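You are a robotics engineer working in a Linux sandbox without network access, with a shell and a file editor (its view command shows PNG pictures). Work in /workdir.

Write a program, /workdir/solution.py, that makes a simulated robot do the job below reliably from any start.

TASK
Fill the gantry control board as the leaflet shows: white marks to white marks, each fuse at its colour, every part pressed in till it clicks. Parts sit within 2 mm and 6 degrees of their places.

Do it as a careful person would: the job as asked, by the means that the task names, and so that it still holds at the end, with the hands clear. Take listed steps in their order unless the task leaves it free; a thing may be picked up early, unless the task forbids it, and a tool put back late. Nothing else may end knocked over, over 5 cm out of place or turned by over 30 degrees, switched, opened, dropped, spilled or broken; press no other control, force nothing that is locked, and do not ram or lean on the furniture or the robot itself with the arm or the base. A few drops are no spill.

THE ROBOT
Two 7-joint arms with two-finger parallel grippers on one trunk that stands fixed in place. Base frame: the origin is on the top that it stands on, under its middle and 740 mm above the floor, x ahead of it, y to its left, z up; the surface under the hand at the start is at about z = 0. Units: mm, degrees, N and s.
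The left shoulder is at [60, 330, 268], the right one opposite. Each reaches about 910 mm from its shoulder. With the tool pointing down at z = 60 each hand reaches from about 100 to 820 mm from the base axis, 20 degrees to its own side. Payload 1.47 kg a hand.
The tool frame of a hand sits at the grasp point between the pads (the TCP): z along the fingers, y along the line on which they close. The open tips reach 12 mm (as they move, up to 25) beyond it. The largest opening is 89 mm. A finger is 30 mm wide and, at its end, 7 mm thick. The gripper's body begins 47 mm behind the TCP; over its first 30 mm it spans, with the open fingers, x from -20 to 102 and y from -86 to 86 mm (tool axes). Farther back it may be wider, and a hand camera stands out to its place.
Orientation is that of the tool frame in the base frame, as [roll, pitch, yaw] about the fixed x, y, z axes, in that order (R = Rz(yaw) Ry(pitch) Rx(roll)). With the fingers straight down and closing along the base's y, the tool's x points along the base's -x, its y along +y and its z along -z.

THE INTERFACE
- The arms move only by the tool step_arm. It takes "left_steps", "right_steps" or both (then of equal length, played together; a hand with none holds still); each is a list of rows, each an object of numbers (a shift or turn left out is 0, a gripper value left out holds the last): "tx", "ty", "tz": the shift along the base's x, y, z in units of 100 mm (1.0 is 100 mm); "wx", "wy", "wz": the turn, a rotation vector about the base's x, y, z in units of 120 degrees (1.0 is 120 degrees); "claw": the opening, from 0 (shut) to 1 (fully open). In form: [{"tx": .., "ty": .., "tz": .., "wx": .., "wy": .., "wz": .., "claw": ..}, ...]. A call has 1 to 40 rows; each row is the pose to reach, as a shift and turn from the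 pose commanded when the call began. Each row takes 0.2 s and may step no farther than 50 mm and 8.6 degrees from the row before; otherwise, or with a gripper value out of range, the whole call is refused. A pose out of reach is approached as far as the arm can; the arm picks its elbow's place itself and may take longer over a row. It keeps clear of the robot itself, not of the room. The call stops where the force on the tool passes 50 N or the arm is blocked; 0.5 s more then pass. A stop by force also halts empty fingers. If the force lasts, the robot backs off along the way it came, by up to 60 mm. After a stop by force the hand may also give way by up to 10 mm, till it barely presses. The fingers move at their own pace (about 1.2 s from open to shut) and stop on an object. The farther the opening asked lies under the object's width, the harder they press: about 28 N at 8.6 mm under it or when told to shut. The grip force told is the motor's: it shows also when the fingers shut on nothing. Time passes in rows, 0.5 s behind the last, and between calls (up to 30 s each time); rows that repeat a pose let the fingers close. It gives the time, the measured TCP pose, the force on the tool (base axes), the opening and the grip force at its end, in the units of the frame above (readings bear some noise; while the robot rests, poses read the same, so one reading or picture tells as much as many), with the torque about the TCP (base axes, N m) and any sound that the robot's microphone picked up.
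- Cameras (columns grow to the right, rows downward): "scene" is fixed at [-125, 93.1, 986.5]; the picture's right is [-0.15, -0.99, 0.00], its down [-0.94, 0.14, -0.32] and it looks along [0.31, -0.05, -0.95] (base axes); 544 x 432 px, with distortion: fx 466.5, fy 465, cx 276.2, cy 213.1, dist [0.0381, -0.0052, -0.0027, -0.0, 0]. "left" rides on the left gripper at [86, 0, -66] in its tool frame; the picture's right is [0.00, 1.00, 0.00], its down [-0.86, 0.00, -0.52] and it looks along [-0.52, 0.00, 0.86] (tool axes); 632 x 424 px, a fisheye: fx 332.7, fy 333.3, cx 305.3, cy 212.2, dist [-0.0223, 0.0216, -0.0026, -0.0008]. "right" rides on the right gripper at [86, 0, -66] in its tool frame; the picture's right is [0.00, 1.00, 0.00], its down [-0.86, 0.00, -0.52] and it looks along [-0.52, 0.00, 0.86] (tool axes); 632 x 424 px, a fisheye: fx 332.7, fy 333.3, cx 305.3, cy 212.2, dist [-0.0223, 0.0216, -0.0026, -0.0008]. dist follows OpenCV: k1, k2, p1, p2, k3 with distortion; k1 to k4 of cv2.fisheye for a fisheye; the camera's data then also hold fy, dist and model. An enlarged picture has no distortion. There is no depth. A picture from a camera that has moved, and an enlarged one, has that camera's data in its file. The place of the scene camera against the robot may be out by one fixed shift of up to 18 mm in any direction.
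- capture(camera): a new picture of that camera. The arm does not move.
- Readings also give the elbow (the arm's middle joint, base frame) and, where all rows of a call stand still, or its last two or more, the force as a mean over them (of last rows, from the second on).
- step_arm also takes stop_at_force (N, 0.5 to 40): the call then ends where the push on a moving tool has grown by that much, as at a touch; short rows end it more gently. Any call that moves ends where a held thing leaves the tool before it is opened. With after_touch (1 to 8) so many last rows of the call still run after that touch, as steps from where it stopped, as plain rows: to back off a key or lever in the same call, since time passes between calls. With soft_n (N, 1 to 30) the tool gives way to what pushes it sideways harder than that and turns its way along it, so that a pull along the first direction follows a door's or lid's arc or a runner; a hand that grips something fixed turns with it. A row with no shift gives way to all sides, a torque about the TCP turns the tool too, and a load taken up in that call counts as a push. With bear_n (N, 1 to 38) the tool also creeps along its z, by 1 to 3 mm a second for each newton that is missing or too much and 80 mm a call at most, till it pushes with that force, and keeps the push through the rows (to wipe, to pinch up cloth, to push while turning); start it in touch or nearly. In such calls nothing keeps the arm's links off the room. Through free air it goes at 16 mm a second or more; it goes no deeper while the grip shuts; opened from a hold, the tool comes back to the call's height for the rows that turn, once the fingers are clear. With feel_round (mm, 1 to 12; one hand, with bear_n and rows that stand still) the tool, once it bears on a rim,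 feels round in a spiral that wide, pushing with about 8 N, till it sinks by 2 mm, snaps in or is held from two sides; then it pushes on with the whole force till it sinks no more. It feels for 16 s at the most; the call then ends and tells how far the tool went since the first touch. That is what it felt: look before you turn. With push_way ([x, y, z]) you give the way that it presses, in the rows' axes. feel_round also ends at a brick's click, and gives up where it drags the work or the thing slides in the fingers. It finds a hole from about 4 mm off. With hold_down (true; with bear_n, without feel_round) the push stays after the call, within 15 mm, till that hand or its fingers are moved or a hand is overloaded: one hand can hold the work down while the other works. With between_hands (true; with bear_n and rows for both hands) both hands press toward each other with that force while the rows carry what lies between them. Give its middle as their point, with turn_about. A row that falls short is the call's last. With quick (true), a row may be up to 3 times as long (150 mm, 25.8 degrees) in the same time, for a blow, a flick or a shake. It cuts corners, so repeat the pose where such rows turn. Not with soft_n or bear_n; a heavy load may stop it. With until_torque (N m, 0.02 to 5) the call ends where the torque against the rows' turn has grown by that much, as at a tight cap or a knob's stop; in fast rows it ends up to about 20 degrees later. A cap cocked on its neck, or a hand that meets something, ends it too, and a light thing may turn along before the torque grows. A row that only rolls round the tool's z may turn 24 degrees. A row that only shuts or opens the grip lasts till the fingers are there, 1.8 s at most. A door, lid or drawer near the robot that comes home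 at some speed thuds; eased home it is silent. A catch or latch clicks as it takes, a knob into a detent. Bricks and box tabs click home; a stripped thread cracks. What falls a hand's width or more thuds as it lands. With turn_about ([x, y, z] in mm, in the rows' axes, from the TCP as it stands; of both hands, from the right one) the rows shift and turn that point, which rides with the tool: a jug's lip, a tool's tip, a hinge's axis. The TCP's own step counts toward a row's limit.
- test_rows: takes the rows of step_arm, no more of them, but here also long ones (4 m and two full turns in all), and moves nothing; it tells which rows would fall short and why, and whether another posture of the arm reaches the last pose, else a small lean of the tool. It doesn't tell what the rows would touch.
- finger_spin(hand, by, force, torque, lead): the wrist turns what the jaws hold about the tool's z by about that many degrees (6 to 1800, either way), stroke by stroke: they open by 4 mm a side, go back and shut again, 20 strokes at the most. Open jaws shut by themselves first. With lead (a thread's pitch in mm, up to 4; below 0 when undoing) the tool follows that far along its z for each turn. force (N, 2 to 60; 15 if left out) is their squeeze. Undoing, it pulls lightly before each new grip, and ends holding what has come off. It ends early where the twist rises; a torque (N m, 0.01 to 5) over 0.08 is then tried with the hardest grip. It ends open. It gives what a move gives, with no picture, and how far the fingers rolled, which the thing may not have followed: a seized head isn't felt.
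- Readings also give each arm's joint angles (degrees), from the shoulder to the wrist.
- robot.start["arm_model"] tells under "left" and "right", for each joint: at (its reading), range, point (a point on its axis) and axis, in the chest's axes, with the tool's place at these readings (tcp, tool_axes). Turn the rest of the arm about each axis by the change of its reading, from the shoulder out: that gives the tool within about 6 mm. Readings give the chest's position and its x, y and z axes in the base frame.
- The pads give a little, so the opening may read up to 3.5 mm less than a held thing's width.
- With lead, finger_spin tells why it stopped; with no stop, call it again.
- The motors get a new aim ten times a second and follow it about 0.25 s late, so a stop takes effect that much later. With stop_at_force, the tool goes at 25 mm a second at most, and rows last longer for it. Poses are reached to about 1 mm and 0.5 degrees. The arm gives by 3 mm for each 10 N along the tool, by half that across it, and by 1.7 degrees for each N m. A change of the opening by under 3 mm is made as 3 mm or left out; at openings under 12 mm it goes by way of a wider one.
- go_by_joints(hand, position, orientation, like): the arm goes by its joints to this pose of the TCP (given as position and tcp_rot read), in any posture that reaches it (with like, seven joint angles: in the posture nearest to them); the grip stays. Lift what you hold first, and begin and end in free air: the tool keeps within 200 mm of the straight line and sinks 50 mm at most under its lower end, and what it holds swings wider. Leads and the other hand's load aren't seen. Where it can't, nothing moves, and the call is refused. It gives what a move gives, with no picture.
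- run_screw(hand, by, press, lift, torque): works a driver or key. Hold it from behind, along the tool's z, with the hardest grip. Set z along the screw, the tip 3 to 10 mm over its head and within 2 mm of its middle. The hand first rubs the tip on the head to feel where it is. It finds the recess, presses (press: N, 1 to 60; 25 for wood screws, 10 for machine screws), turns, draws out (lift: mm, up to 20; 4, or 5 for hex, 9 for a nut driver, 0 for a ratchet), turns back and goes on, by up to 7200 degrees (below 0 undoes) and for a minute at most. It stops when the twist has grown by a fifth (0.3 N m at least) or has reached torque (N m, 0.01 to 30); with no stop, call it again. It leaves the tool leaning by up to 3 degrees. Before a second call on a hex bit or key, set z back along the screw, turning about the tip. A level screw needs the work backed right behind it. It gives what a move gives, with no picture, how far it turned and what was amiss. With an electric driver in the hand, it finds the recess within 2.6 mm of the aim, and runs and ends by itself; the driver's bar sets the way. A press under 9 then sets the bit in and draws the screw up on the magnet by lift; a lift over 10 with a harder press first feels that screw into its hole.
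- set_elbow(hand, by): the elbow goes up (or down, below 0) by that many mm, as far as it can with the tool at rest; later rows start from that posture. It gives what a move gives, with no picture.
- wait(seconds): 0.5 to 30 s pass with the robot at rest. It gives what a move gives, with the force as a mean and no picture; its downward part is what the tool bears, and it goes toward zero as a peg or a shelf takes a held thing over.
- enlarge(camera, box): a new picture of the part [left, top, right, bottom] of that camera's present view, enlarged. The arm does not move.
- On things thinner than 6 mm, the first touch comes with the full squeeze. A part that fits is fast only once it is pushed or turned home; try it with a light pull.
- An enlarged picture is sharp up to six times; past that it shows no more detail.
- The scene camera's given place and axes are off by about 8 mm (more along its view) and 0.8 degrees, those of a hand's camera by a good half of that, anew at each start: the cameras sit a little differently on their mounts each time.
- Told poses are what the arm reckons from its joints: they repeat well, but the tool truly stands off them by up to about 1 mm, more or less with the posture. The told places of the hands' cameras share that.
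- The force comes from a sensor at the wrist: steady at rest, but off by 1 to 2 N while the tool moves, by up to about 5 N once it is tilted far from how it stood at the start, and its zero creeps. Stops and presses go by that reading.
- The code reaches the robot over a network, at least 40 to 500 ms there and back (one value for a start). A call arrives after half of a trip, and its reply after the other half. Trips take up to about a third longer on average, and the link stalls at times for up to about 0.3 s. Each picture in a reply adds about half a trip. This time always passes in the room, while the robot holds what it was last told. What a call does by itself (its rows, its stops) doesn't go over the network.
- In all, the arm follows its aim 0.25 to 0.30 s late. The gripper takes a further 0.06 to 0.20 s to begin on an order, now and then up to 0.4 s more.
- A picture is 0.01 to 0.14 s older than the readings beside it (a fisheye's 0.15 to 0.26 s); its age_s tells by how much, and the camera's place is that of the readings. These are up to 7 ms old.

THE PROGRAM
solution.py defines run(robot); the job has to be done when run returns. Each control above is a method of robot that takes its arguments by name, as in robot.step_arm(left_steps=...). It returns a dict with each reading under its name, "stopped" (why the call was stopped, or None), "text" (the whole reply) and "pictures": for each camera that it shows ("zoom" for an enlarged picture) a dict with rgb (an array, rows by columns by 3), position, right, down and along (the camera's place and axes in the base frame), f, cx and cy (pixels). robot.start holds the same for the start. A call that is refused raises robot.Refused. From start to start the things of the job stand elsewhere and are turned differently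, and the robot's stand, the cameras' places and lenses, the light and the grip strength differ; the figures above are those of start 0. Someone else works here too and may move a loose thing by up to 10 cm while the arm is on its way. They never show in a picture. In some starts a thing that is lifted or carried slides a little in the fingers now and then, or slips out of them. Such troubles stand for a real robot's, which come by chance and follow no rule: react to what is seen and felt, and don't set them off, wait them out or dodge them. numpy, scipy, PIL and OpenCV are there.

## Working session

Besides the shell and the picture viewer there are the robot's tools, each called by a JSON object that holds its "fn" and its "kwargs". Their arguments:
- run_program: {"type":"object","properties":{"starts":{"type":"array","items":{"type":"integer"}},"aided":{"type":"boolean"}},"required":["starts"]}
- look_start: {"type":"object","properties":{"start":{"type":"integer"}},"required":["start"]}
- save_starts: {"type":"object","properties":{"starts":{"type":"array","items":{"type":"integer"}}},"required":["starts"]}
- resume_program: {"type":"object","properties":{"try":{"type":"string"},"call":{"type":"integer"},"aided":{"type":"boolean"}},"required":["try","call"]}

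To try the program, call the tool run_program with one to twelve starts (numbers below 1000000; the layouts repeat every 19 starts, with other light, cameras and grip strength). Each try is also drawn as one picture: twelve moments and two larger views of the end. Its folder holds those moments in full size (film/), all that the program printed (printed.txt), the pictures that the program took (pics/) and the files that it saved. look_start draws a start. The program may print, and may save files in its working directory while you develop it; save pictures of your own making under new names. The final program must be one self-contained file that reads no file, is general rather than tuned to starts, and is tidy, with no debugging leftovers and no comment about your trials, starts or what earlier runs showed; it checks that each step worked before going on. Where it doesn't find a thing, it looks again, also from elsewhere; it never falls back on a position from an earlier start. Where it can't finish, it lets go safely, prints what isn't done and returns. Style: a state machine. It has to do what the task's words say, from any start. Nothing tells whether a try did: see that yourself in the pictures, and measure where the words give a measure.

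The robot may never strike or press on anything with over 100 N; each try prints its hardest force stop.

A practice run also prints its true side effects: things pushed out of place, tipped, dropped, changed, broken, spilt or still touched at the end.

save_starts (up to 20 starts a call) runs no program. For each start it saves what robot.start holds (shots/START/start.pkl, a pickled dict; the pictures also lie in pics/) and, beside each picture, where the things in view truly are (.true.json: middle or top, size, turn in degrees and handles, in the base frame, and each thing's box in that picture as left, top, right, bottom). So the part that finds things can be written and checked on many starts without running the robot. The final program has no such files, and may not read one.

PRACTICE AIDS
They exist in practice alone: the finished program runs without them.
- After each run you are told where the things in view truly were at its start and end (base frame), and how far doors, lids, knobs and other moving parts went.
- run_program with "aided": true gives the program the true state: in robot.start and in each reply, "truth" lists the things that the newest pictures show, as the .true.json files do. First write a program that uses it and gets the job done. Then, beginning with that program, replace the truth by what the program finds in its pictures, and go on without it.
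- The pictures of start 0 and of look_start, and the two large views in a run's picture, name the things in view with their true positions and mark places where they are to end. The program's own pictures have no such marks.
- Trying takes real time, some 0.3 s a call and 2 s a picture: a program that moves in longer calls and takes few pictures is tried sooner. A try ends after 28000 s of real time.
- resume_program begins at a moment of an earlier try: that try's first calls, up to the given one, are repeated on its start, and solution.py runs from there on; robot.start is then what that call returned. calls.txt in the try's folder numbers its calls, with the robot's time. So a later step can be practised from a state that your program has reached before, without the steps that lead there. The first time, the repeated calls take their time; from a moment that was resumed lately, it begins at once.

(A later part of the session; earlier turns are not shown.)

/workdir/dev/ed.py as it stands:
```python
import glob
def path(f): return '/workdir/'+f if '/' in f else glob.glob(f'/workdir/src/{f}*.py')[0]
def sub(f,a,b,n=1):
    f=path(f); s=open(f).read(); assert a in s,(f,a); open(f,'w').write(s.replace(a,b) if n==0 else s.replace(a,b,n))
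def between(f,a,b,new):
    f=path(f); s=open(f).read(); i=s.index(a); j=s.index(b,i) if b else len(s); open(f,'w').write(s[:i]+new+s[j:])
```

```bash
cd /workdir; ls src dev; wc -l src/*.py; cat src/a_*.py src/b_*.py src/c_*.py
```

```text
dev:
__pycache__
at.py
ba0.py
build.sh
ed.py
fb.py
fitdims.py
fp.py
go.sh
h.py
kin0.py
lib.py
mont.py
show.py
spy.py
sum.sh
t_bench.py
t_black.py
t_cal.py
t_cal2.py
t_cal3.py
t_flat.py
t_follow.py
t_held.py
t_ik.py
t_kin.py
t_lean.py
t_m.py
t_miss.py
t_mos.py
t_mos2.py
t_mos3.py
t_mos4.py
t_mos5.py
t_moves.py
t_park.py
t_parts.py
t_parts2.py
t_plan.py
t_r8.py
t_roll.py
t_scan.py
t_self.py
t_self2.py
t_state.py
t_stock.py
t_stripe.py
t_stripe2.py
t_stripe3.py
t_why.py
t_x.py
t_y.py
tab.py
tr.sh
x.sh
x_drag.py
x_prof.py
x_ref.py
x_round.py
x_scan.py
x_self.py
x_survey.py

src:
a_geometry.py
b_shape.py
c_kit.py
d_vision.py
e_body.py
f_rig.py
g_bench.py
h_finding.py
i_scout.py
j_grasp.py
k_hands.py
l_job.py
   107 src/a_geometry.py
   176 src/b_shape.py
   185 src/c_kit.py
   154 src/d_vision.py
   123 src/e_body.py
   151 src/f_rig.py
   275 src/g_bench.py
   422 src/h_finding.py
   150 src/i_scout.py
   252 src/j_grasp.py
   250 src/k_hands.py
   240 src/l_job.py
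  2485 total
"""Fill the gantry control board as its leaflet shows.

Parts are found by colour and measured by fitting their shapes to the edges in
the hand cameras' pictures. A part that lies on its side is passed from hand to
hand, so that every part goes into its socket from straight above. Lengths are
in mm, angles in degrees unless a name says otherwise, poses are 4 x 4 matrices.
"""
import itertools
import warnings
from dataclasses import dataclass, field, replace
from functools import lru_cache, partial

import cv2
import numpy as np
from scipy.optimize import least_squares
from scipy.sparse.csgraph import dijkstra
from scipy.spatial.transform import Rotation

X, Y, Z = np.eye(3)


# ---------------------------------------------------------------- geometry

def unit(v):
    v = np.asarray(v, float)
    return v / np.maximum(np.linalg.norm(v, axis=-1, keepdims=True), 1e-12)


def norm(v):
    return float(np.linalg.norm(v))


def frame(rotation=None, position=(0, 0, 0)):
    pose = np.eye(4)
    if rotation is not None:
        pose[:3, :3] = rotation
    pose[:3, 3] = position
    return pose


def shift(x=0.0, y=0.0, z=0.0):
    return frame(None, (x, y, z))


def turn(axis, degrees):
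    return frame(cv2.Rodrigues(unit(axis) * np.radians(degrees))[0])


def axes(x, z, position=(0, 0, 0)):
    """The pose with this z axis and its x axis as near to x as can be."""
    z = unit(z)
    y = unit(np.cross(z, x))
    return frame(np.column_stack([np.cross(y, z), y, z]), position)


def inverse(pose):
    return frame(pose[:3, :3].T, -pose[:3, :3].T @ pose[:3, 3])


def apply(pose, points):
    return np.asarray(points, float) @ pose[:3, :3].T + pose[:3, 3]


def squared_up(matrix):
    left, _, right = np.linalg.svd(matrix)
    return left @ right


def twist(step):
    """A pose from three shifts and a rotation vector in degrees."""
    return frame(cv2.Rodrigues(np.radians(step[3:6]))[0], step[:3])


def untwist(pose):
    return np.r_[pose[:3, 3], Rotation.from_matrix(pose[:3, :3]).as_rotvec(degrees=True)]


def gap(a, b):
    """How far two poses are apart, in mm and in degrees."""
    step = untwist(inverse(a) @ b)
    return norm(step[:3]), norm(step[3:])


def moved(pose, by):
    """The pose shifted along the base's axes."""
    return frame(None, by) @ pose


def placed(pose, position):
    return frame(pose[:3, :3], position)


def heading(v):
    return float(np.degrees(np.arctan2(v[1], v[0])))


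def level(degrees):
    return np.array([np.cos(np.radians(degrees)), np.sin(np.radians(degrees)), 0.0])


def lean(v):
    """The angle between a direction and straight up."""
    return float(np.degrees(np.arccos(np.clip(unit(v)[2], -1, 1))))


def wrap(degrees):
    return (degrees + 180.0) % 360.0 - 180.0


# ------------------------------------------------------------------ shapes

SHARP, SMOOTH, PAINT, BRIGHT, DARK = range(5)

# Colours as they show beside a table top of even grey.
PALETTE = {'table': (120, 120, 120), 'white': (215, 210, 195), 'metal': (180, 176, 168), 'pins': (120, 112, 90),
           'black': (50, 50, 48), 'navy': (45, 58, 125), 'shadow': (14, 24, 56), 'purple': (88, 45, 115),
           'green': (55, 135, 70), 'laminate': (38, 74, 53), 'brown': (105, 64, 38), 'pink': (210, 135, 150),
           'yellow': (205, 170, 45), 'blue': (50, 100, 185), 'red': (190, 45, 42), 'print': (95, 94, 90)}


def about(width, middle=0.0):
    return middle - width / 2, middle + width / 2


def block(x, y, z):
    """A box as one row: its middle, its half sizes and its nine axis figures."""
    spans = np.array([x, y, z], float)
    return np.r_[spans.mean(1), np.ptp(spans, axis=1) / 2, np.eye(3).ravel()]


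def posed(pose, boxes):
    boxes = np.atleast_2d(boxes)
    return np.c_[apply(pose, boxes[:, :3]), boxes[:, 3:6], (pose[:3, :3] @ boxes[:, 6:].reshape(-1, 3, 3)).reshape(-1, 9)]


def box_gaps(first, second):
    """The distance, at least, between each pair of boxes; below 0 where they overlap."""
    a, b = first[:, 6:].reshape(-1, 1, 3, 3), second[:, 6:].reshape(1, -1, 3, 3)
    half_a, half_b = first[:, None, 3:6], second[None, :, 3:6]
    rotation = a.transpose(0, 1, 3, 2) @ b
    size = np.abs(rotation)
    offset = ((second[None, :, :3] - first[:, None, :3])[..., None, :] @ a)[..., 0, :]
    along_a = np.abs(offset) - half_a - (size * half_b[..., None, :]).sum(-1)
    along_b = np.abs((offset[..., None] * rotation).sum(-2)) - half_b - (size * half_a[..., None]).sum(-2)
    p, q = [1, 2, 0], [2, 0, 1]
    across = (np.abs(offset[..., q, None] * rotation[..., p, :] - offset[..., p, None] * rotation[..., q, :])
              - half_a[..., p, None] * size[..., q, :] - half_a[..., q, None] * size[..., p, :]
              - half_b[..., None, p] * size[..., q] - half_b[..., None, q] * size[..., p])
    length = np.sqrt(np.maximum(1 - rotation ** 2, 1e-9))
    across = np.where(length > 0.05, across / length, -np.inf).max((-1, -2))
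    apart = [np.where(g.max(-1) > 0, np.linalg.norm(np.maximum(g, 0), axis=-1), g.max(-1)) for g in (along_a, along_b)]
    return np.maximum(np.maximum(*apart), across)


def point_gaps(points, boxes):
    """The distance of each point from each box."""
    local = ((points[:, None] - boxes[None, :, :3])[..., None, :] @ boxes[:, 6:].reshape(-1, 3, 3))[..., 0, :]
    return np.linalg.norm(np.maximum(np.abs(local) - boxes[:, 3:6], 0), axis=-1)


class Shape:
    """Convex solids with flat marks on them, and sample points along their edges."""

    def __init__(self):
        self.lines, self.faces, self.solids, self.corners, self.bumps = [], [], [], [], []

    def prism(self, colour, outline, bottom, top, radius=0.0, smooth=False, foot=True):
        """An upright solid on a counter-clockwise outline. Its edges are rounded by radius; a smooth
        solid has a sharp foot, and upright edges that show only in its silhouette."""
        outline = np.asarray(outline, float)
        low = np.c_[outline, np.full(len(outline), bottom)]
        high = np.c_[outline, np.full(len(outline), top)]
        walls = unit(np.cross(np.roll(low, -1, 0) - low, Z))
        faces, lower_radius = [(high, Z, colour), (low, -Z, colour)], 0.0 if smooth else radius
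        for i, wall in enumerate(walls):
            j = (i + 1) % len(walls)
            self.lines.append((high[i], high[j], wall, Z, radius, SHARP))
            self.lines.append((low[i], high[i] - smooth * radius * Z, wall, walls[i - 1], lower_radius,
                               SMOOTH if smooth else SHARP))
            if foot:
                self.lines.append((low[i], low[j], wall, -Z, lower_radius, SHARP))
            faces.append((np.array([low[i], low[j], high[j], high[i]]), wall, colour))
        self.faces.append(faces)
        limits = np.r_[(walls * low).sum(1), top - smooth * radius, -bottom]
        self.solids.append((np.vstack([walls, Z, -Z]), limits - 0.45 * lower_radius))
        self.corners.append(np.vstack([low, high]))
        return self

    def box(self, colour, x, y, z, **options):
        return self.prism(colour, [(x[0], y[0]), (x[1], y[0]), (x[1], y[1]), (x[0], y[1])], *z, **options)

    def bump(self, x, y, z):
        """A box that is in the fingers' way but has no clear edges."""
        self.bumps.append(block(x, y, z))
        return self

    def cylinder(self, colour, size, z, at=(0, 0), sides=24, **options):
        outline = [size / 2 * level(a)[:2] + at for a in np.arange(sides) * 360 / sides]
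        return self.prism(colour, outline, *z, smooth=True, **options)

    def patch(self, colour, corners, normal, outlined=(0, 1, 2, 3)):
        """A flat mark on a face of the solid that was added last."""
        corners = np.asarray(corners, float)
        kind = {'white': BRIGHT, 'black': DARK, 'shadow': DARK}.get(colour, PAINT)
        for i in outlined:
            a, b = corners[i], corners[(i + 1) % len(corners)]
            out = unit(np.cross(b - a, normal))
            self.lines.append((a, b, normal, out * np.sign(out @ (a - corners.mean(0))), 0.0, kind))
        self.faces[-1].append((corners, normal, colour))
        return self

    def mark(self, colour, x, y, z, facing=1, **options):
        """A rectangular mark; one of x, y and z is a number, the others are spans."""
        spans = [x, y, z]
        flat = next(i for i in range(3) if np.isscalar(spans[i]))
        a, b = (i for i in range(3) if i != flat)
        corners = np.full((4, 3), float(spans[flat]))
        corners[:, a] = np.array(spans[a])[[0, 1, 1, 0]]
        corners[:, b] = np.array(spans[b])[[0, 0, 1, 1]]
        return self.patch(colour, corners, facing * np.eye(3)[flat], **options)

    def finish(self, spacing=1.0):
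        """Lay out the sample points and the tables that the other methods use."""
        a, b, first, second, radius, kind = (np.array(column) for column in zip(*self.lines))
        count = np.maximum(1, (np.linalg.norm(b - a, axis=1) / spacing - 0.7).astype(int))
        self.line = np.repeat(np.arange(len(a)), count)
        self.share = np.concatenate([(np.arange(n) + 1.0) / (n + 1) for n in count])
        self.points = a[self.line] + (b - a)[self.line] * self.share[:, None]
        self.tangent = unit(b - a)[self.line]
        self.first, self.second = first[self.line], second[self.line]
        self.radius, self.kind = radius[self.line], kind[self.line]
        self.normals = np.vstack([normals for normals, _ in self.solids])
        self.offsets = np.concatenate([offsets for _, offsets in self.solids])
        self.starts = np.cumsum([0] + [len(offsets) for _, offsets in self.solids[:-1]])
        self.boxes = np.array([block(*zip(c.min(0), c.max(0))) for c in self.corners] + self.bumps)
        self.hull = np.vstack(self.corners)
        self.low, self.high = self.hull.min(0), self.hull.max(0)
        self.middle, self.span = (self.low + self.high) / 2, norm(self.high - self.low) / 2
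        faces = [(solid, *face) for solid, faces in enumerate(self.faces) for face in faces]
        self.face_solid = np.array([face[0] for face in faces])
        self.face_corners = np.vstack([face[1] for face in faces])
        self.face_starts = np.cumsum([0] + [len(face[1]) for face in faces])
        self.face_normals = np.array([face[2] for face in faces])
        self.face_colours = np.array([PALETTE[face[3]] for face in faces], float)
        return self

    def hides(self, points, eye):
        """Which of these points the solids hide from an eye (all in the shape's frame)."""
        rays = eye - points
        distance = np.linalg.norm(rays, axis=1, keepdims=True)
        depth = (self.offsets - 0.05 - points @ self.normals.T).astype(np.float32)
        slope = (rays / distance @ self.normals.T).astype(np.float32)
        slope[np.abs(slope) < 1e-6] = 1e-6
        reach = depth / slope
        enter = np.maximum.reduceat(np.where(slope < 0, reach, 0), self.starts, axis=1)
        leave = np.minimum.reduceat(np.where(slope > 0, reach, np.inf), self.starts, axis=1)
        return (np.maximum(enter, 0) + 0.1 < np.minimum(leave, distance)).any(1)

    def edges_from(self, eye):
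        """The edge samples that show from an eye: their numbers, places and weights."""
        rays = unit(eye - self.points)
        first, second = (self.first * rays).sum(1), (self.second * rays).sum(1)
        outline = (first > 0) != (second > 0)
        crease = (first > 0.1) & (second > 0.1) & (self.kind == SHARP)
        index = np.flatnonzero(np.where(self.kind >= PAINT, first > 0.2, outline | crease))
        corner = (self.first + self.second)[index]
        side = unit(np.cross(self.tangent[index], rays[index]))
        side *= np.sign((side * corner).sum(1))[:, None]
        side[crease[index]] = unit(corner[crease[index]])
        points = self.points[index] + self.radius[index, None] * (side - corner)
        weight = np.where(crease[index], np.where(self.radius[index] > 0, 0.15, 0.5), 1.0)
        free = ~self.hides(points, eye)
        return index[free], points[free], weight[free]

    def paint(self, canvas, pixels, eye, values):
        """Draw the faces that turn toward an eye (in the shape's frame), given their corners' pixels."""
        pixels = np.round(16 * np.clip(pixels, -3000, 3000)).astype(np.int32)
        front = ((eye - self.face_corners[self.face_starts[:-1]]) * self.face_normals).sum(1) > 0
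        away = np.abs(eye[2] - self.boxes[:, 2]) + 0.01 * np.linalg.norm(eye - self.boxes[:, :3], axis=1)
        order = np.argsort(-away[self.face_solid], kind='stable')
        for i in order[front[order]]:
            cv2.fillConvexPoly(canvas, pixels[self.face_starts[i]:self.face_starts[i + 1]], values[i], cv2.LINE_8, 4)
        return canvas


# ----------------------------------------------------------------- the kit
# A part's frame has its origin where it bears on its socket and, once it is
# seated, the board's axes. The board's frame lies on the table under its middle.

@dataclass(frozen=True)
class Hold:
    """Two opposite faces to grip: the axis across them, how far apart they are,
    their middle and their half sizes. A spare hold only serves to move the part."""
    axis: int
    width: float
    middle: tuple
    half: tuple
    spare: bool = False

    @property
    def points(self):
        grid = np.array(list(itertools.product(np.linspace(-0.92, 0.92, 12), repeat=2)))
        return self.middle + np.insert(grid, self.axis, 0, axis=1) * self.half

    @property
    def area(self):
        return 4 * np.delete(self.half, self.axis).prod()


@dataclass(eq=False)
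class Kind:
    name: str
    shape: Shape
    colours: tuple
    holds: list
    rests: list
    grip_depth: float
    turns: tuple = (0,)
    round: bool = False


def processor_kind():
    shape = Shape().box('navy', about(50), about(22.1), (2.5, 4)).mark('white', (-24.35, -20.85), about(11.8), 4)
    for y in (-7.65, 7.65):
        shape.mark('pins', about(39), about(1, y), 4, outlined=()).bump(about(39), about(1, y), (4, 5.3))
    shape.box('metal', about(26, -1), about(12), (4, 12.9), radius=0.5)
    shape.box('metal', (18.4, 24.7), about(7.7), (4, 7.6), radius=0.8)
    for y in (-7.65, 7.65):
        shape.box('pins', about(39), about(0.7, y), (-6, 0))
    holds = [Hold(1, 12, (-1, 0, 8.5), (13, 0, 4.4)), Hold(0, 26, (-1, 0, 10.5), (0, 6, 2.4), True),
             Hold(1, 22.1, (0, 0, 2), (25, 0, 2), True), Hold(0, 50, (0, 0, 2), (0, 11, 2), True),
             Hold(2, 18.9, (-1, 0, 3.45), (13, 6, 0), True)]
    return Kind('processor', shape.finish(), ('navy',), holds, [Z], 6.8)


def driver_kind():
    shape = Shape().box('purple', about(23), about(20.2), (2.45, 4)).mark('white', (-10.7, -7.4), about(11.7), 4)
    for y in (-7.6, 7.6):
        shape.mark('pins', about(18.9), about(1, y), 4, outlined=()).bump(about(18.9), about(1, y), (4, 5.3))
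    shape.box('blue', about(13.8, 1.5), about(12.25), (4, 6.5)).mark('shadow', about(13.8, 1.5), about(12), 6.5, outlined=())
    for y in (np.arange(5) - 2) * 2.77:
        shape.box('blue', about(13.8, 1.5), about(1.17, y), (6.5, 16.8), foot=False)
        for side in (-1, 1):
            if side * y < 5:
                shape.mark('shadow', about(13.8, 1.5), y + 0.585 * side, (6.5, 16.8), side, outlined=())
    for y in (-7.6, 7.6):
        shape.box('pins', about(18.9), about(0.7, y), (-6, 0))
    holds = [Hold(1, 12.25, (1.5, 0, 10.4), (6.9, 0, 6.4)), Hold(0, 13.8, (1.5, 0, 10.4), (0, 6.1, 6.4)),
             Hold(1, 20.2, (0, 0, 2), (11.5, 0, 2), True), Hold(0, 23, (0, 0, 2), (0, 10, 2), True),
             Hold(2, 22.8, (1.5, 0, 5.4), (6.9, 6.1, 0), True)]
    return Kind('driver', shape.finish(0.8), ('purple', 'blue'), holds, [Z], 10.0)


def terminal_kind():
    shape = Shape().box('green', about(13), about(22), (0, 15.9), radius=0.7)
    shape.mark('white', (-5.87, -3.73), about(19.2), 15.9).mark('white', -6.5, about(19.2), (10.6, 15), -1)
    for y in (np.arange(4) - 1.5) * 5.08:
        shape.mark('black', (3.04, 5.6), about(3.75, y), 15.9).mark('black', 6.5, about(3.75, y), (4, 11.05))
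        shape.patch('white', [1.72 * level(a) + (-1.5, y, 15.9) for a in range(0, 360, 45)], Z, outlined=range(8))
    shape.prism('green', [(-3.3, -9), (1, -9), (3.5, -6.5), (3.5, 6.5), (1, 9), (-3.3, 9)], -8, 0)
    holds = [Hold(1, 22, (0, 0, 8), (6.5, 0, 8)), Hold(0, 13, (0, 0, 8), (0, 11, 8)),
             Hold(2, 23.9, (0, 0, 3.95), (3.4, 9, 0), True)]
    return Kind('terminal block', shape.finish(0.8), ('green',), holds, [Z, X, -X], 11.0)


STRIPE = (-126, -54)


def capacitor_kind():
    shape = Shape().cylinder('brown', 18, (0, 32), sides=36, radius=1.8)
    stripe = [9.12 * level(a) for a in np.linspace(*STRIPE, 7)]
    for i, (a, b) in enumerate(zip(stripe, stripe[1:])):
        shape.patch('white', [a + 0.3 * Z, b + 0.3 * Z, b + 30.4 * Z, a + 30.4 * Z], unit(a + b),
                    outlined={0: (3,), 5: (1,)}.get(i, ()))
    shape.patch('metal', [7.25 * level(a) + 32 * Z for a in range(0, 360, 12)], Z, outlined=range(30))
    shape.cylinder('metal', 3.0, (-7, 0), (0, 4), sides=8).cylinder('metal', 1.8, (-7, 0), (0, -4), sides=8)
    holds = [Hold(1, 18, (0, 0, 15.5), (3, 0, 15.5)), Hold(2, 39, (0, 0, 12.5), (4, 4, 0), True)]
    rests = [level(a) for a in range(0, 360, 45)]
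    return Kind('capacitor', shape.finish(0.8), ('brown',), holds, rests, 17.0, round=True)


def fuse_kind(colour):
    shape = Shape().box(colour, about(19), about(5.4), (0, 12.9), radius=0.5)
    for x in (-4.75, 4.75):
        shape.box('metal', about(5.4, x), about(0.7), (-6.95, 0))
    holds = [Hold(0, 19, (0, 0, 6.5), (0, 2.7, 6.4)), Hold(1, 5.4, (0, 0, 6.5), (9.5, 0, 6.4)),
             Hold(2, 19.85, (0, 0, 3), (7.5, 2.7, 0), True)]
    return Kind(colour + ' fuse', shape.finish(0.6), (colour,), holds, [Y, X, -Z], 8.0, turns=(0, 180))


def relay_kind():
    shape = Shape().box('black', about(27), about(27), (0, 25), radius=1.2).mark('white', (-11.9, -8.1), about(20.2), 25)
    shape.mark('print', (0, 4), about(20), 25, outlined=())
    for y in (-8.45, 8.45):
        shape.box('pins', about(6.3), about(0.8, y), (-10, 0))
    shape.box('pins', about(0.8, 8.45), about(6.3), (-10, 0)).box('pins', about(6.3, -8.5), about(0.8), (-10, 0))
    holds = [Hold(1, 27, (0, 0, 12.5), (13.5, 0, 12.5)), Hold(0, 27, (0, 0, 12.5), (0, 13.5, 12.5)),
             Hold(2, 35, (0, 0, 7.5), (9, 9, 0), True)]
    return Kind('relay', shape.finish(), ('black',), holds, [Z], 15.0)


PROCESSOR, DRIVER, TERMINAL, CAPACITOR, RELAY = (
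    make() for make in (processor_kind, driver_kind, terminal_kind, capacitor_kind, relay_kind))
YELLOW_FUSE, BLUE_FUSE, RED_FUSE = (fuse_kind(colour) for colour in ('yellow', 'blue', 'red'))
KINDS = [PROCESSOR, DRIVER, TERMINAL, CAPACITOR, YELLOW_FUSE, BLUE_FUSE, RED_FUSE, RELAY]
BOARD_TOP = 12.0


@dataclass(eq=False)
class Socket:
    name: str
    kind: Kind
    place: tuple
    size: tuple
    colour: str
    mark: tuple

    @property
    def seat(self):
        return shift(*self.place, BOARD_TOP + self.size[2])


# In the order of the leaflet's steps. A mark is its colour, offset and size.
SOCKETS = [
    Socket('PROCESSOR', PROCESSOR, (22, -98), (46, 21, 8), 'black', ('white', (-27.6, 0), (3.55, 21.2))),
    *(Socket('DRIVER ' + name, DRIVER, (6, y), (25, 21, 8), 'black', ('white', (-17, 0), (3.55, 21.2)))
      for name, y in zip('XYZ', (85, 37, -11))),
    *(Socket('MOTOR ' + name, TERMINAL, (56, y), (13, 24, 10), 'green', ('white', (-11, 0), (3.55, 21.2)))
      for name, y in zip('XYZ', (85, 37, -11))),
    Socket('2200 uF', CAPACITOR, (32, -54), (20.8, 20.8, 9), 'white', ('white', (0, -15), (14.4, 3.2))),
    *(Socket(name, kind, (-50, y), (22, 9, 8.6), 'black', (kind.colours[0], (-16.2, 0), (4.5, 14.2)))
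      for name, kind, y in (('20 A', YELLOW_FUSE, -74), ('15 A', BLUE_FUSE, -44), ('10 A', RED_FUSE, -14))),
    *(Socket('RELAY ' + name, RELAY, (-48, y), (30, 30, 12), 'white', ('white', (-19.6, 0), (3.55, 21.2)))
      for name, y in zip('AB', (88, 36))),
]


def with_board(shape):
    shape.box('laminate', about(160), about(240), (BOARD_TOP - 1.6, BOARD_TOP + 0.25), foot=False)
    for socket in SOCKETS:
        colour, offset, size = socket.mark
        shape.mark(colour, *(about(s, p + o) for s, p, o in zip(size, socket.place, offset)), BOARD_TOP + 0.25)
    for socket in SOCKETS:
        (x, y), height = socket.place, (BOARD_TOP, BOARD_TOP + socket.size[2])
        if socket.kind.round:
            shape.cylinder(socket.colour, socket.size[0], height, (x, y), foot=False)
        else:
            shape.box(socket.colour, about(socket.size[0], x), about(socket.size[1], y), height, foot=False)
    return shape


BOARD = with_board(Shape()).finish(1.2)
COARSE_BOARD = with_board(Shape().box('white', about(166), about(251), (0, 4.5), foot=False)).finish(3.0)
BOARD_BOXES = np.vstack([BOARD.boxes[1:], block(about(160), about(240), (0, BOARD_TOP)), COARSE_BOARD.boxes[0],
                         *(block(about(7, x), about(7, y), (0, 8)) for x in (-44, 44) for y in (-122.5, 122.5)),
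                         *(block(about(6, x), about(6, y), (0, BOARD_TOP + 3)) for x in (-75, 75) for y in (-115, 115))])
# What the arms keep out of, measured from the board: the wall, and the work of others at both sides.
SURROUNDINGS = np.array([block((405, 600), about(3000), (0, 1500)),
                         block((150, 405), (390, 1500), (0, 270)), block((150, 405), (-1500, -480), (0, 270)),
                         block((-400, 150), (600, 1500), (0, 160)), block((-400, 150), (-1500, -600), (0, 160))])
HOLDER = Shape().box('pink', about(96), about(132), (0, 16), radius=0.6).finish(3.0)

# The leaflet's frame lies under the middle of its lower edge; the card leans back along x.
CARD_LEAN, CARD_SIZE = 30.0, (306.0, 420.0)
CARD_IN_LEAFLET = turn(Y, CARD_LEAN - 90)
CARD = Shape().box('white', (0, CARD_SIZE[0]), about(CARD_SIZE[1]), (-2, 0)).finish(6.0)
LEAFLET_BOXES = np.vstack([posed(CARD_IN_LEAFLET, block((0, CARD_SIZE[0]), about(CARD_SIZE[1] + 4), (-90, 3))),
                           block((60, 195), about(CARD_SIZE[1] + 4), (0, 80))])
```

```bash
cd /workdir; cat src/g_*.py; cat /tmp/e13.py
```

```text
# ------------------------------------------------ the table and the way over it

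@dataclass(eq=False)
class Part:
    kind: Kind
    pose: np.ndarray
    worth: float = 1.0
    support: float = 1.0

    @property
    def middle(self):
        return apply(self.pose, self.kind.shape.middle)

    @property
    def boxes(self):
        return posed(self.pose, self.kind.shape.boxes)


@dataclass
class Bench:
    """What is known to be on the table."""
    board: np.ndarray = None
    leaflet: np.ndarray = None
    holder: np.ndarray = None
    loose: list = field(default_factory=list)
    doubtful: list = field(default_factory=list)
    seated: dict = field(default_factory=dict)

    def tall_things(self):
        leaflet = block((380, 900), about(2000), (0, 270)) if self.leaflet is None else posed(self.leaflet, LEAFLET_BOXES)
        return np.vstack([MAST, leaflet] + ([] if self.board is None else [posed(shift(*self.board[:3, 3]), SURROUNDINGS)]))

    def furniture(self):
        """The boxes of the table, the board and the holder."""
        return np.vstack([TABLE] + [posed(pose, own) for pose, own in ((self.board, BOARD_BOXES), (self.holder, HOLDER.boxes))
                                    if pose is not None])

    def floor(self, point):
        """The height of what a thing at this point would lie on."""
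        boxes = self.furniture()
        local = ((point - boxes[:, :3])[:, None] @ boxes[:, 6:].reshape(-1, 3, 3))[:, 0]
        return (boxes[:, 2] + boxes[:, 5])[(np.abs(local) < boxes[:, 3:6])[:, :2].all(1)].max(initial=0.0)

    def off_board(self, point):
        """How far a point lies beside the board."""
        return norm(np.maximum(np.abs(apply(inverse(self.board), point)) - BOARD.high, 0)[:2])

    def crowding(self, socket):
        """The loose parts that lie on the board close to a socket."""
        seated = Part(socket.kind, self.board @ socket.seat).boxes
        return [part for part in self.loose if self.off_board(part.middle) < 5 and least_gap(part.boxes, seated) < 20]

    def clashes(self, part):
        """Whether a part cannot be where it seems, as a socket or a seated part takes that room."""
        taken = np.vstack([posed(self.board, BOARD.boxes[1:]), *(other.boxes for other in self.seated.values())])
        return least_gap(part.boxes[part.kind.shape.boxes[:, 2] > 0], taken) < -5

    def grounded(self, part):
        """The part with its lowest point on the floor, if it seems to be near it."""
        hull = apply(part.pose, part.kind.shape.hull)
        lowest = hull[hull[:, 2].argmin()]
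        above = min((lowest[2] - floor for floor in (0.0, self.floor(lowest), self.floor(part.middle))), key=abs)
        return replace(part, pose=moved(part.pose, -above * Z)) if abs(above) < 3.5 else part

    def obstacles(self, but=None):
        """The boxes of all that is known, the table's first."""
        parts = [part.boxes for part in (*self.loose, *self.seated.values()) if part is not but]
        return np.vstack([self.furniture(), self.tall_things(), *parts])


def gaps_to(boxes, obstacles, far):
    """The gap between a set of boxes and each obstacle, or far where it is larger."""
    near = (point_gaps(boxes[:, :3], obstacles) - np.linalg.norm(boxes[:, 3:6], axis=1)[:, None]) < far
    gaps = np.full(len(obstacles), float(far))
    if near.any():
        gaps[near.any(0)] = np.minimum(box_gaps(boxes[near.any(1)], obstacles[near.any(0)]).min(0), far)
    return gaps


def least_gap(boxes, obstacles, far=60.0):
    return gaps_to(boxes, obstacles, far).min()


def ball_gap(first, first_radii, second, second_radii):
    return (np.linalg.norm(first[:, None] - second, axis=2) - first_radii[:, None] - second_radii).min()


def hand_boxes(opening):
    return np.vstack([finger_boxes(opening, opening), palm_boxes(opening)])


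OPEN_HAND = hand_boxes(FULL_OPENING)


class Mover:
    """Plans and makes the arms' moves through free air."""

    # An idle arm waits turned a little or far outward, whichever leaves the other one room.
    PARKED = np.array([[-20.0, -30, 0, 130, 0, 80, 0], [-90.0, 0, 0, 103, 0, 90, 0]])
    READY = np.array([30.0, -25, 0, 120, 0, 85, 0])
    AIR = 12.0
    CRUISING_HEIGHT = 60.0
    LEAST_ELBOW_BEND = 42.0

    def __init__(self, rig, bench):
        self.rig, self.bench = rig, bench
        self.held = {hand: None for hand in HANDS}
        self.postures = {}

    def body(self, hand):
        """The boxes of a hand and of what it holds, in the tool's frame."""
        boxes = hand_boxes(self.rig.opening(hand))
        return boxes if self.held[hand] is None else np.vstack([boxes, self.held[hand].boxes])

    def arm_room(self, hand, joints):
        """How far the links of an arm stay from the table and the tall things on it."""
        arm = self.rig.arms[hand]
        things = np.vstack([self.bench.tall_things(), block((-300, 900), about(2000), (-100, 35))])
        moving = arm.ball_links >= 3
        return (point_gaps(arm.balls(joints)[moving], things).min(1) - arm.radii[moving]).min()

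    def own_room(self, hand, joints, body):
        """How far a hand and its forearm stay from that arm's foot and upper arm."""
        arm = self.rig.arms[hand]
        balls, inner, outer = arm.balls(joints), arm.ball_links <= 2, arm.ball_links >= 5
        return min(ball_gap(balls[inner], arm.radii[inner], balls[outer], arm.radii[outer]),
                   (point_gaps(balls[inner], posed(arm.pose(joints), body)).min(1) - arm.radii[inner]).min())

    def room_between(self, hand, joints, body, other_joints, other_body):
        """How far the links of each arm stay from the other arm and its hand."""
        arm, other = self.rig.arms[hand], self.rig.arms[OTHER[hand]]
        balls, other_balls = arm.balls(joints), other.balls(other_joints)
        return min(ball_gap(balls, arm.radii, other_balls, other.radii),
                   (point_gaps(balls, posed(other.pose(other_joints), other_body)).min(1) - arm.radii).min(),
                   (point_gaps(other_balls, posed(arm.pose(joints), body)).min(1) - other.radii).min())

    def posture(self, hand, pose, body):
        """Joint angles for a pose while the other arm is parked, and a cost for how near
        they come to the joints' limits and the arms to each other; or None."""
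        arm, key = self.rig.arms[hand], (hand, *(pose[:3, 3] // 20), *(10 * pose[:3, :3]).round().ravel())
        if key not in self.postures:
            self.postures[key] = arm.solve(pose)
        joints = None if self.postures[key] is None else arm.solve(pose, self.postures[key])
        if joints is None or joints[3] < self.LEAST_ELBOW_BEND or self.arm_room(hand, joints) < self.AIR / 2:
            return None
        own = self.own_room(hand, joints, body)
        between = max(self.room_between(hand, joints, body, parked, OPEN_HAND) for parked in self.PARKED)
        if own < -10 or between < 2:
            return None
        spare = np.minimum(joints - arm.limits[:, 0], arm.limits[:, 1] - joints)
        cramped = np.maximum(0, 1 - spare / (30, 15, 30, 12, 30, 20, 35))
        tight = np.maximum(0, [(20 - own) / 10, (25 - between) / 10, min(25 - joints[5], 40) / 20, (65 - joints[3]) / 15])
        return joints, 3 * cramped @ cramped + tight @ tight

    def way_test(self, hand, start, end):
        """A test of whether the arm can swing between two postures on its way from start to end. It has to
        keep off what is known, and above what else may lie about but for a steep way up and down."""
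        arm, other = self.rig.arms[hand], OTHER[hand]
        body, other_body = self.body(hand), self.body(other)
        obstacles = np.vstack([self.bench.obstacles(), posed(self.rig.tool(other), other_body)])
        ends = [posed(arm.pose(joints), body) for joints in (start, end)]

        def room(joints):
            return np.r_[gaps_to(posed(arm.pose(joints), body), obstacles, self.AIR + 2),
                         self.arm_room(hand, joints), self.own_room(hand, joints, body),
                         self.room_between(hand, joints, body, self.rig.joints(other), other_body)]

        def high_enough(joints):
            boxes = posed(arm.pose(joints), body)
            allowed = [box_gaps(at, TABLE)[:, 0] - 10 + 1.2 * np.linalg.norm((boxes - at)[:, :2], axis=1) for at in ends]
            return (box_gaps(boxes, TABLE)[:, 0] > np.minimum(np.minimum(*allowed), self.CRUISING_HEIGHT)).all()

        def is_free(first, second):
            count = int(np.abs((second - first) * (1, 1, 1, 1, 0.6, 0.6, 0.3)).max() / 2) + 3
            samples = np.linspace(first, second, count)[1:]
            return all((room(joints) > needed).all() and high_enough(joints) for k in (3, 1, 2, 0) for joints in samples[k::4])

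        needed = np.minimum(np.minimum(room(start), room(end)) - 1, self.AIR)
        needed[-2:] -= 5
        return is_free

    def stops_near(self, hand, pose, joints):
        """Poses, with their joint angles, that may lead into or out of a pose: above it, behind it and toward the open."""
        arm = self.rig.arms[hand]
        slant = Z + unit((arm.pose(self.READY) - pose)[:3, 3] * (1, 1, 0))
        poses = [moved(pose, way) for way in (50 * Z, 130 * Z, -60 * pose[:3, 2], 40 * slant, 100 * slant)]
        return [stop for stop in ((pose, arm.solve(pose, joints)) for pose in poses) if stop[1] is not None]

    def route(self, hand, pose, joints):
        """The quickest chain of stops, each a pose with its joint angles, that leads to a pose in free air."""
        arm, start = self.rig.arms[hand], (self.rig.aim[hand], self.rig.joints(hand))
        ready = [np.r_[first, self.READY[1:6], last] for first in (self.READY[0], -30) for last in (start[1][6], joints[6])]
        stops = [start, *self.stops_near(hand, *start), *((arm.pose(at), at) for at in ready),
                 *self.stops_near(hand, pose, joints), (pose, joints)]
        angles = np.array([stop[1] for stop in stops])
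        seconds = 1 + np.abs(angles[:, None] - angles).max(2) / 40
        test = self.way_test(hand, start[1], joints)
        is_free = lru_cache(None)(lambda a, b: test(angles[a], angles[b]))
        while True:
            before, chain = dijkstra(seconds, indices=0, return_predecessors=True)[1], [len(stops) - 1]
            while chain[0] > 0:
                chain.insert(0, before[chain[0]])
            if chain[0] < 0:
                raise Trouble(f'the {hand} hand has no free way to {pose[:3, 3].round()}')
            blocked = next((leg for leg in zip(chain, chain[1:]) if not is_free(*leg)), None)
            if blocked is None:
                return [stops[i] for i in chain[1:]]
            seconds[blocked] = np.inf

    def swing(self, hand, pose, joints):
        """Go one leg by the joints; in halves where it bends far or is refused, and a short piece then straight."""
        arm, now = self.rig.arms[hand], self.rig.joints(hand)
        path = np.array([arm.pose(at)[:3, 3] for at in np.linspace(now, joints, 13)])
        chord = np.linspace(path[0], path[-1], 13)
        if np.linalg.norm(path - chord, axis=1).max() < 150 and path[:, 2].min() > chord[:, 2].min() - 30:
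            try:
                return self.rig.swing(hand, pose, joints)
            except Refusal:
                if np.abs(joints - now).max() < 20:
                    if not self.rig.reaches(hand, pose):
                        raise
                    return self.rig.glide(hand, pose)
        self.swing(hand, arm.pose((now + joints) / 2), (now + joints) / 2)
        return self.swing(hand, pose, joints)

    def travel(self, hand, pose, joints):
        """Take a hand to a pose while the other arm stays where it is."""
        for stop in self.route(hand, pose, joints):
            self.swing(hand, *stop)

    def park(self, hand, joints=PARKED[0]):
        now = self.rig.joints(hand)
        joints = np.r_[joints[:6], np.clip(now[6], -60, 60)]
        if np.abs(now - joints).max() > 8:
            self.travel(hand, self.rig.arms[hand].pose(joints), joints)

    def go(self, hand, pose, joints):
        """Park the other arm out of the way, and take a hand to a pose."""
        other, body = OTHER[hand], self.body(hand)
        parked = max(self.PARKED, key=lambda parked: min(self.room_between(hand, joints, body, parked, OPEN_HAND), 50)
                     - abs(parked[0] - self.rig.joints(other)[0]) / 20)
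        if not works(self.park, other, parked):
            self.park(hand)
            self.park(other, parked)
        self.travel(hand, pose, joints)

    def sight_is_free(self, hand, joints, eye, target):
        line = np.linspace(target, eye, 16)[1:-2]
        arms = [(self.rig.arms[hand], joints), (self.rig.arms[OTHER[hand]], self.PARKED[0])]
        things = MAST if self.bench.leaflet is None else self.bench.tall_things()
        return (point_gaps(line, things).min() > 5
                and all(ball_gap(line, np.zeros(len(line)), arm.balls(at), arm.radii) > 10 for arm, at in arms))

    def face(self, hand, target, distance, slants=(0, 15, 30), bearings=range(0, 360, 60), rolls=range(0, 360, 45)):
        """Turn a hand's camera on a point from a distance. It looks down at one of the
        slants, from one of the bearings; a roll is the heading of the picture's rows."""
        body, now, obstacles = self.body(hand), self.rig.joints(hand), self.bench.obstacles()
        options = []
        for slant in slants:
            if len(options) > 2 and min(option[0] for option in options) < slant / 10:
                break
            for bearing, roll in itertools.product(bearings if slant else (0,), rolls):
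                eye = target + distance * unit(Z + np.tan(np.radians(slant)) * level(bearing))
                pose = axes(level(roll), target - eye, eye) @ turn(X, 6) @ inverse(CAMERA_IN_TOOL)
                posture = least_gap(posed(pose, body), obstacles) > self.AIR and self.posture(hand, pose, body)
                if posture and self.own_room(hand, posture[0], body) > 25:
                    joints, strain = posture
                    hidden = not self.sight_is_free(hand, joints, eye, target)
                    options.append((strain + np.abs(joints - now).max() / 200 + slant / 10 + 5 * hidden, pose, joints))
        for _, pose, joints in sorted(options, key=lambda option: option[0])[:3]:
            if works(self.go, hand, pose, joints):
                return
        raise Trouble(f'the {hand} camera cannot be turned on {target.round()}')
import sys; sys.path.insert(0,'/workdir/dev')
from ed import *
sub('g',"def ball_gap(",'''def gaps_along(boxes, ways, obstacles):
    """The least gap between a set of boxes and the obstacles after each of these shifts."""
    shifted = boxes + np.pad(ways, ((0, 0), (0, 12)))[:, None]
    return box_gaps(shifted.reshape(-1, 15), obstacles).reshape(len(ways), -1).min(1)


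def ball_gap(''')
sub('j',"    def meeting(self",'''    def pushes(self, part, way, obstacles):
        """The ways to push a part in one direction with the shut fingers: each with its cost, the tool's
        first pose and the length. The more room the part has at the end, the less a push costs."""
        fingers, lengths = hand_boxes(0)[:5], np.arange(0.0, 100.0, 3.0)
        bottom, top = np.sort(apply(part.pose, part.kind.shape.hull)[:, 2])[[0, -1]]
        ends = part.middle + lengths[:, None] * way
        costs = (np.maximum(part.kind.shape.span + 12 - point_gaps(ends, obstacles).min(1), 0) + lengths / 20
                 + [3 * (self.bench.floor(end) < bottom - 3) for end in ends])
        slides = gaps_along(part.boxes, lengths[:, None] * way, obstacles) > min(least_gap(part.boxes, obstacles), 0) - 2.5
        for roll, aside, tips in itertools.product((90, 0), (0, -4, 4), {bottom + 1.5, max(bottom + 1.5, top - 4)}):
            position = np.r_[part.middle[:2], tips + tip_reach(0)] + aside * np.cross(Z, way)
            pose, backs = axes(level(heading(way) + roll), -Z, position), np.arange(60.0, 0.0, -0.5)
            behind = np.cumprod(gaps_along(posed(pose, fingers), -backs[:, None] * way, part.boxes) > 1.2)
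            pose = moved(pose, -backs[behind.sum() - 1] * way)
            free = np.cumprod(slides & (gaps_along(posed(pose, fingers), lengths[:, None] * way, obstacles) > 0.4)).sum()
            if free > 2:
                best = 2 + costs[2:free].argmin()
                yield costs[best] + abs(aside) / 4 + (roll == 0) + (tips - bottom) / 10, pose, (lengths[best] + 1.2) * way

    def nudging(self, part):
        """The move that sets the shut fingers behind a hemmed-in part, and the way to push it; or None."""
        obstacles = self.bench.obstacles(part)
        bottom = apply(part.pose, part.kind.shape.hull)[:, 2].min()
        near = obstacles[(point_gaps(part.middle[None], obstacles)[0] < 140) & (box_gaps(obstacles, TABLE + 0)[:, 0] > -np.inf)]
        return None

    def meeting(self''')
```

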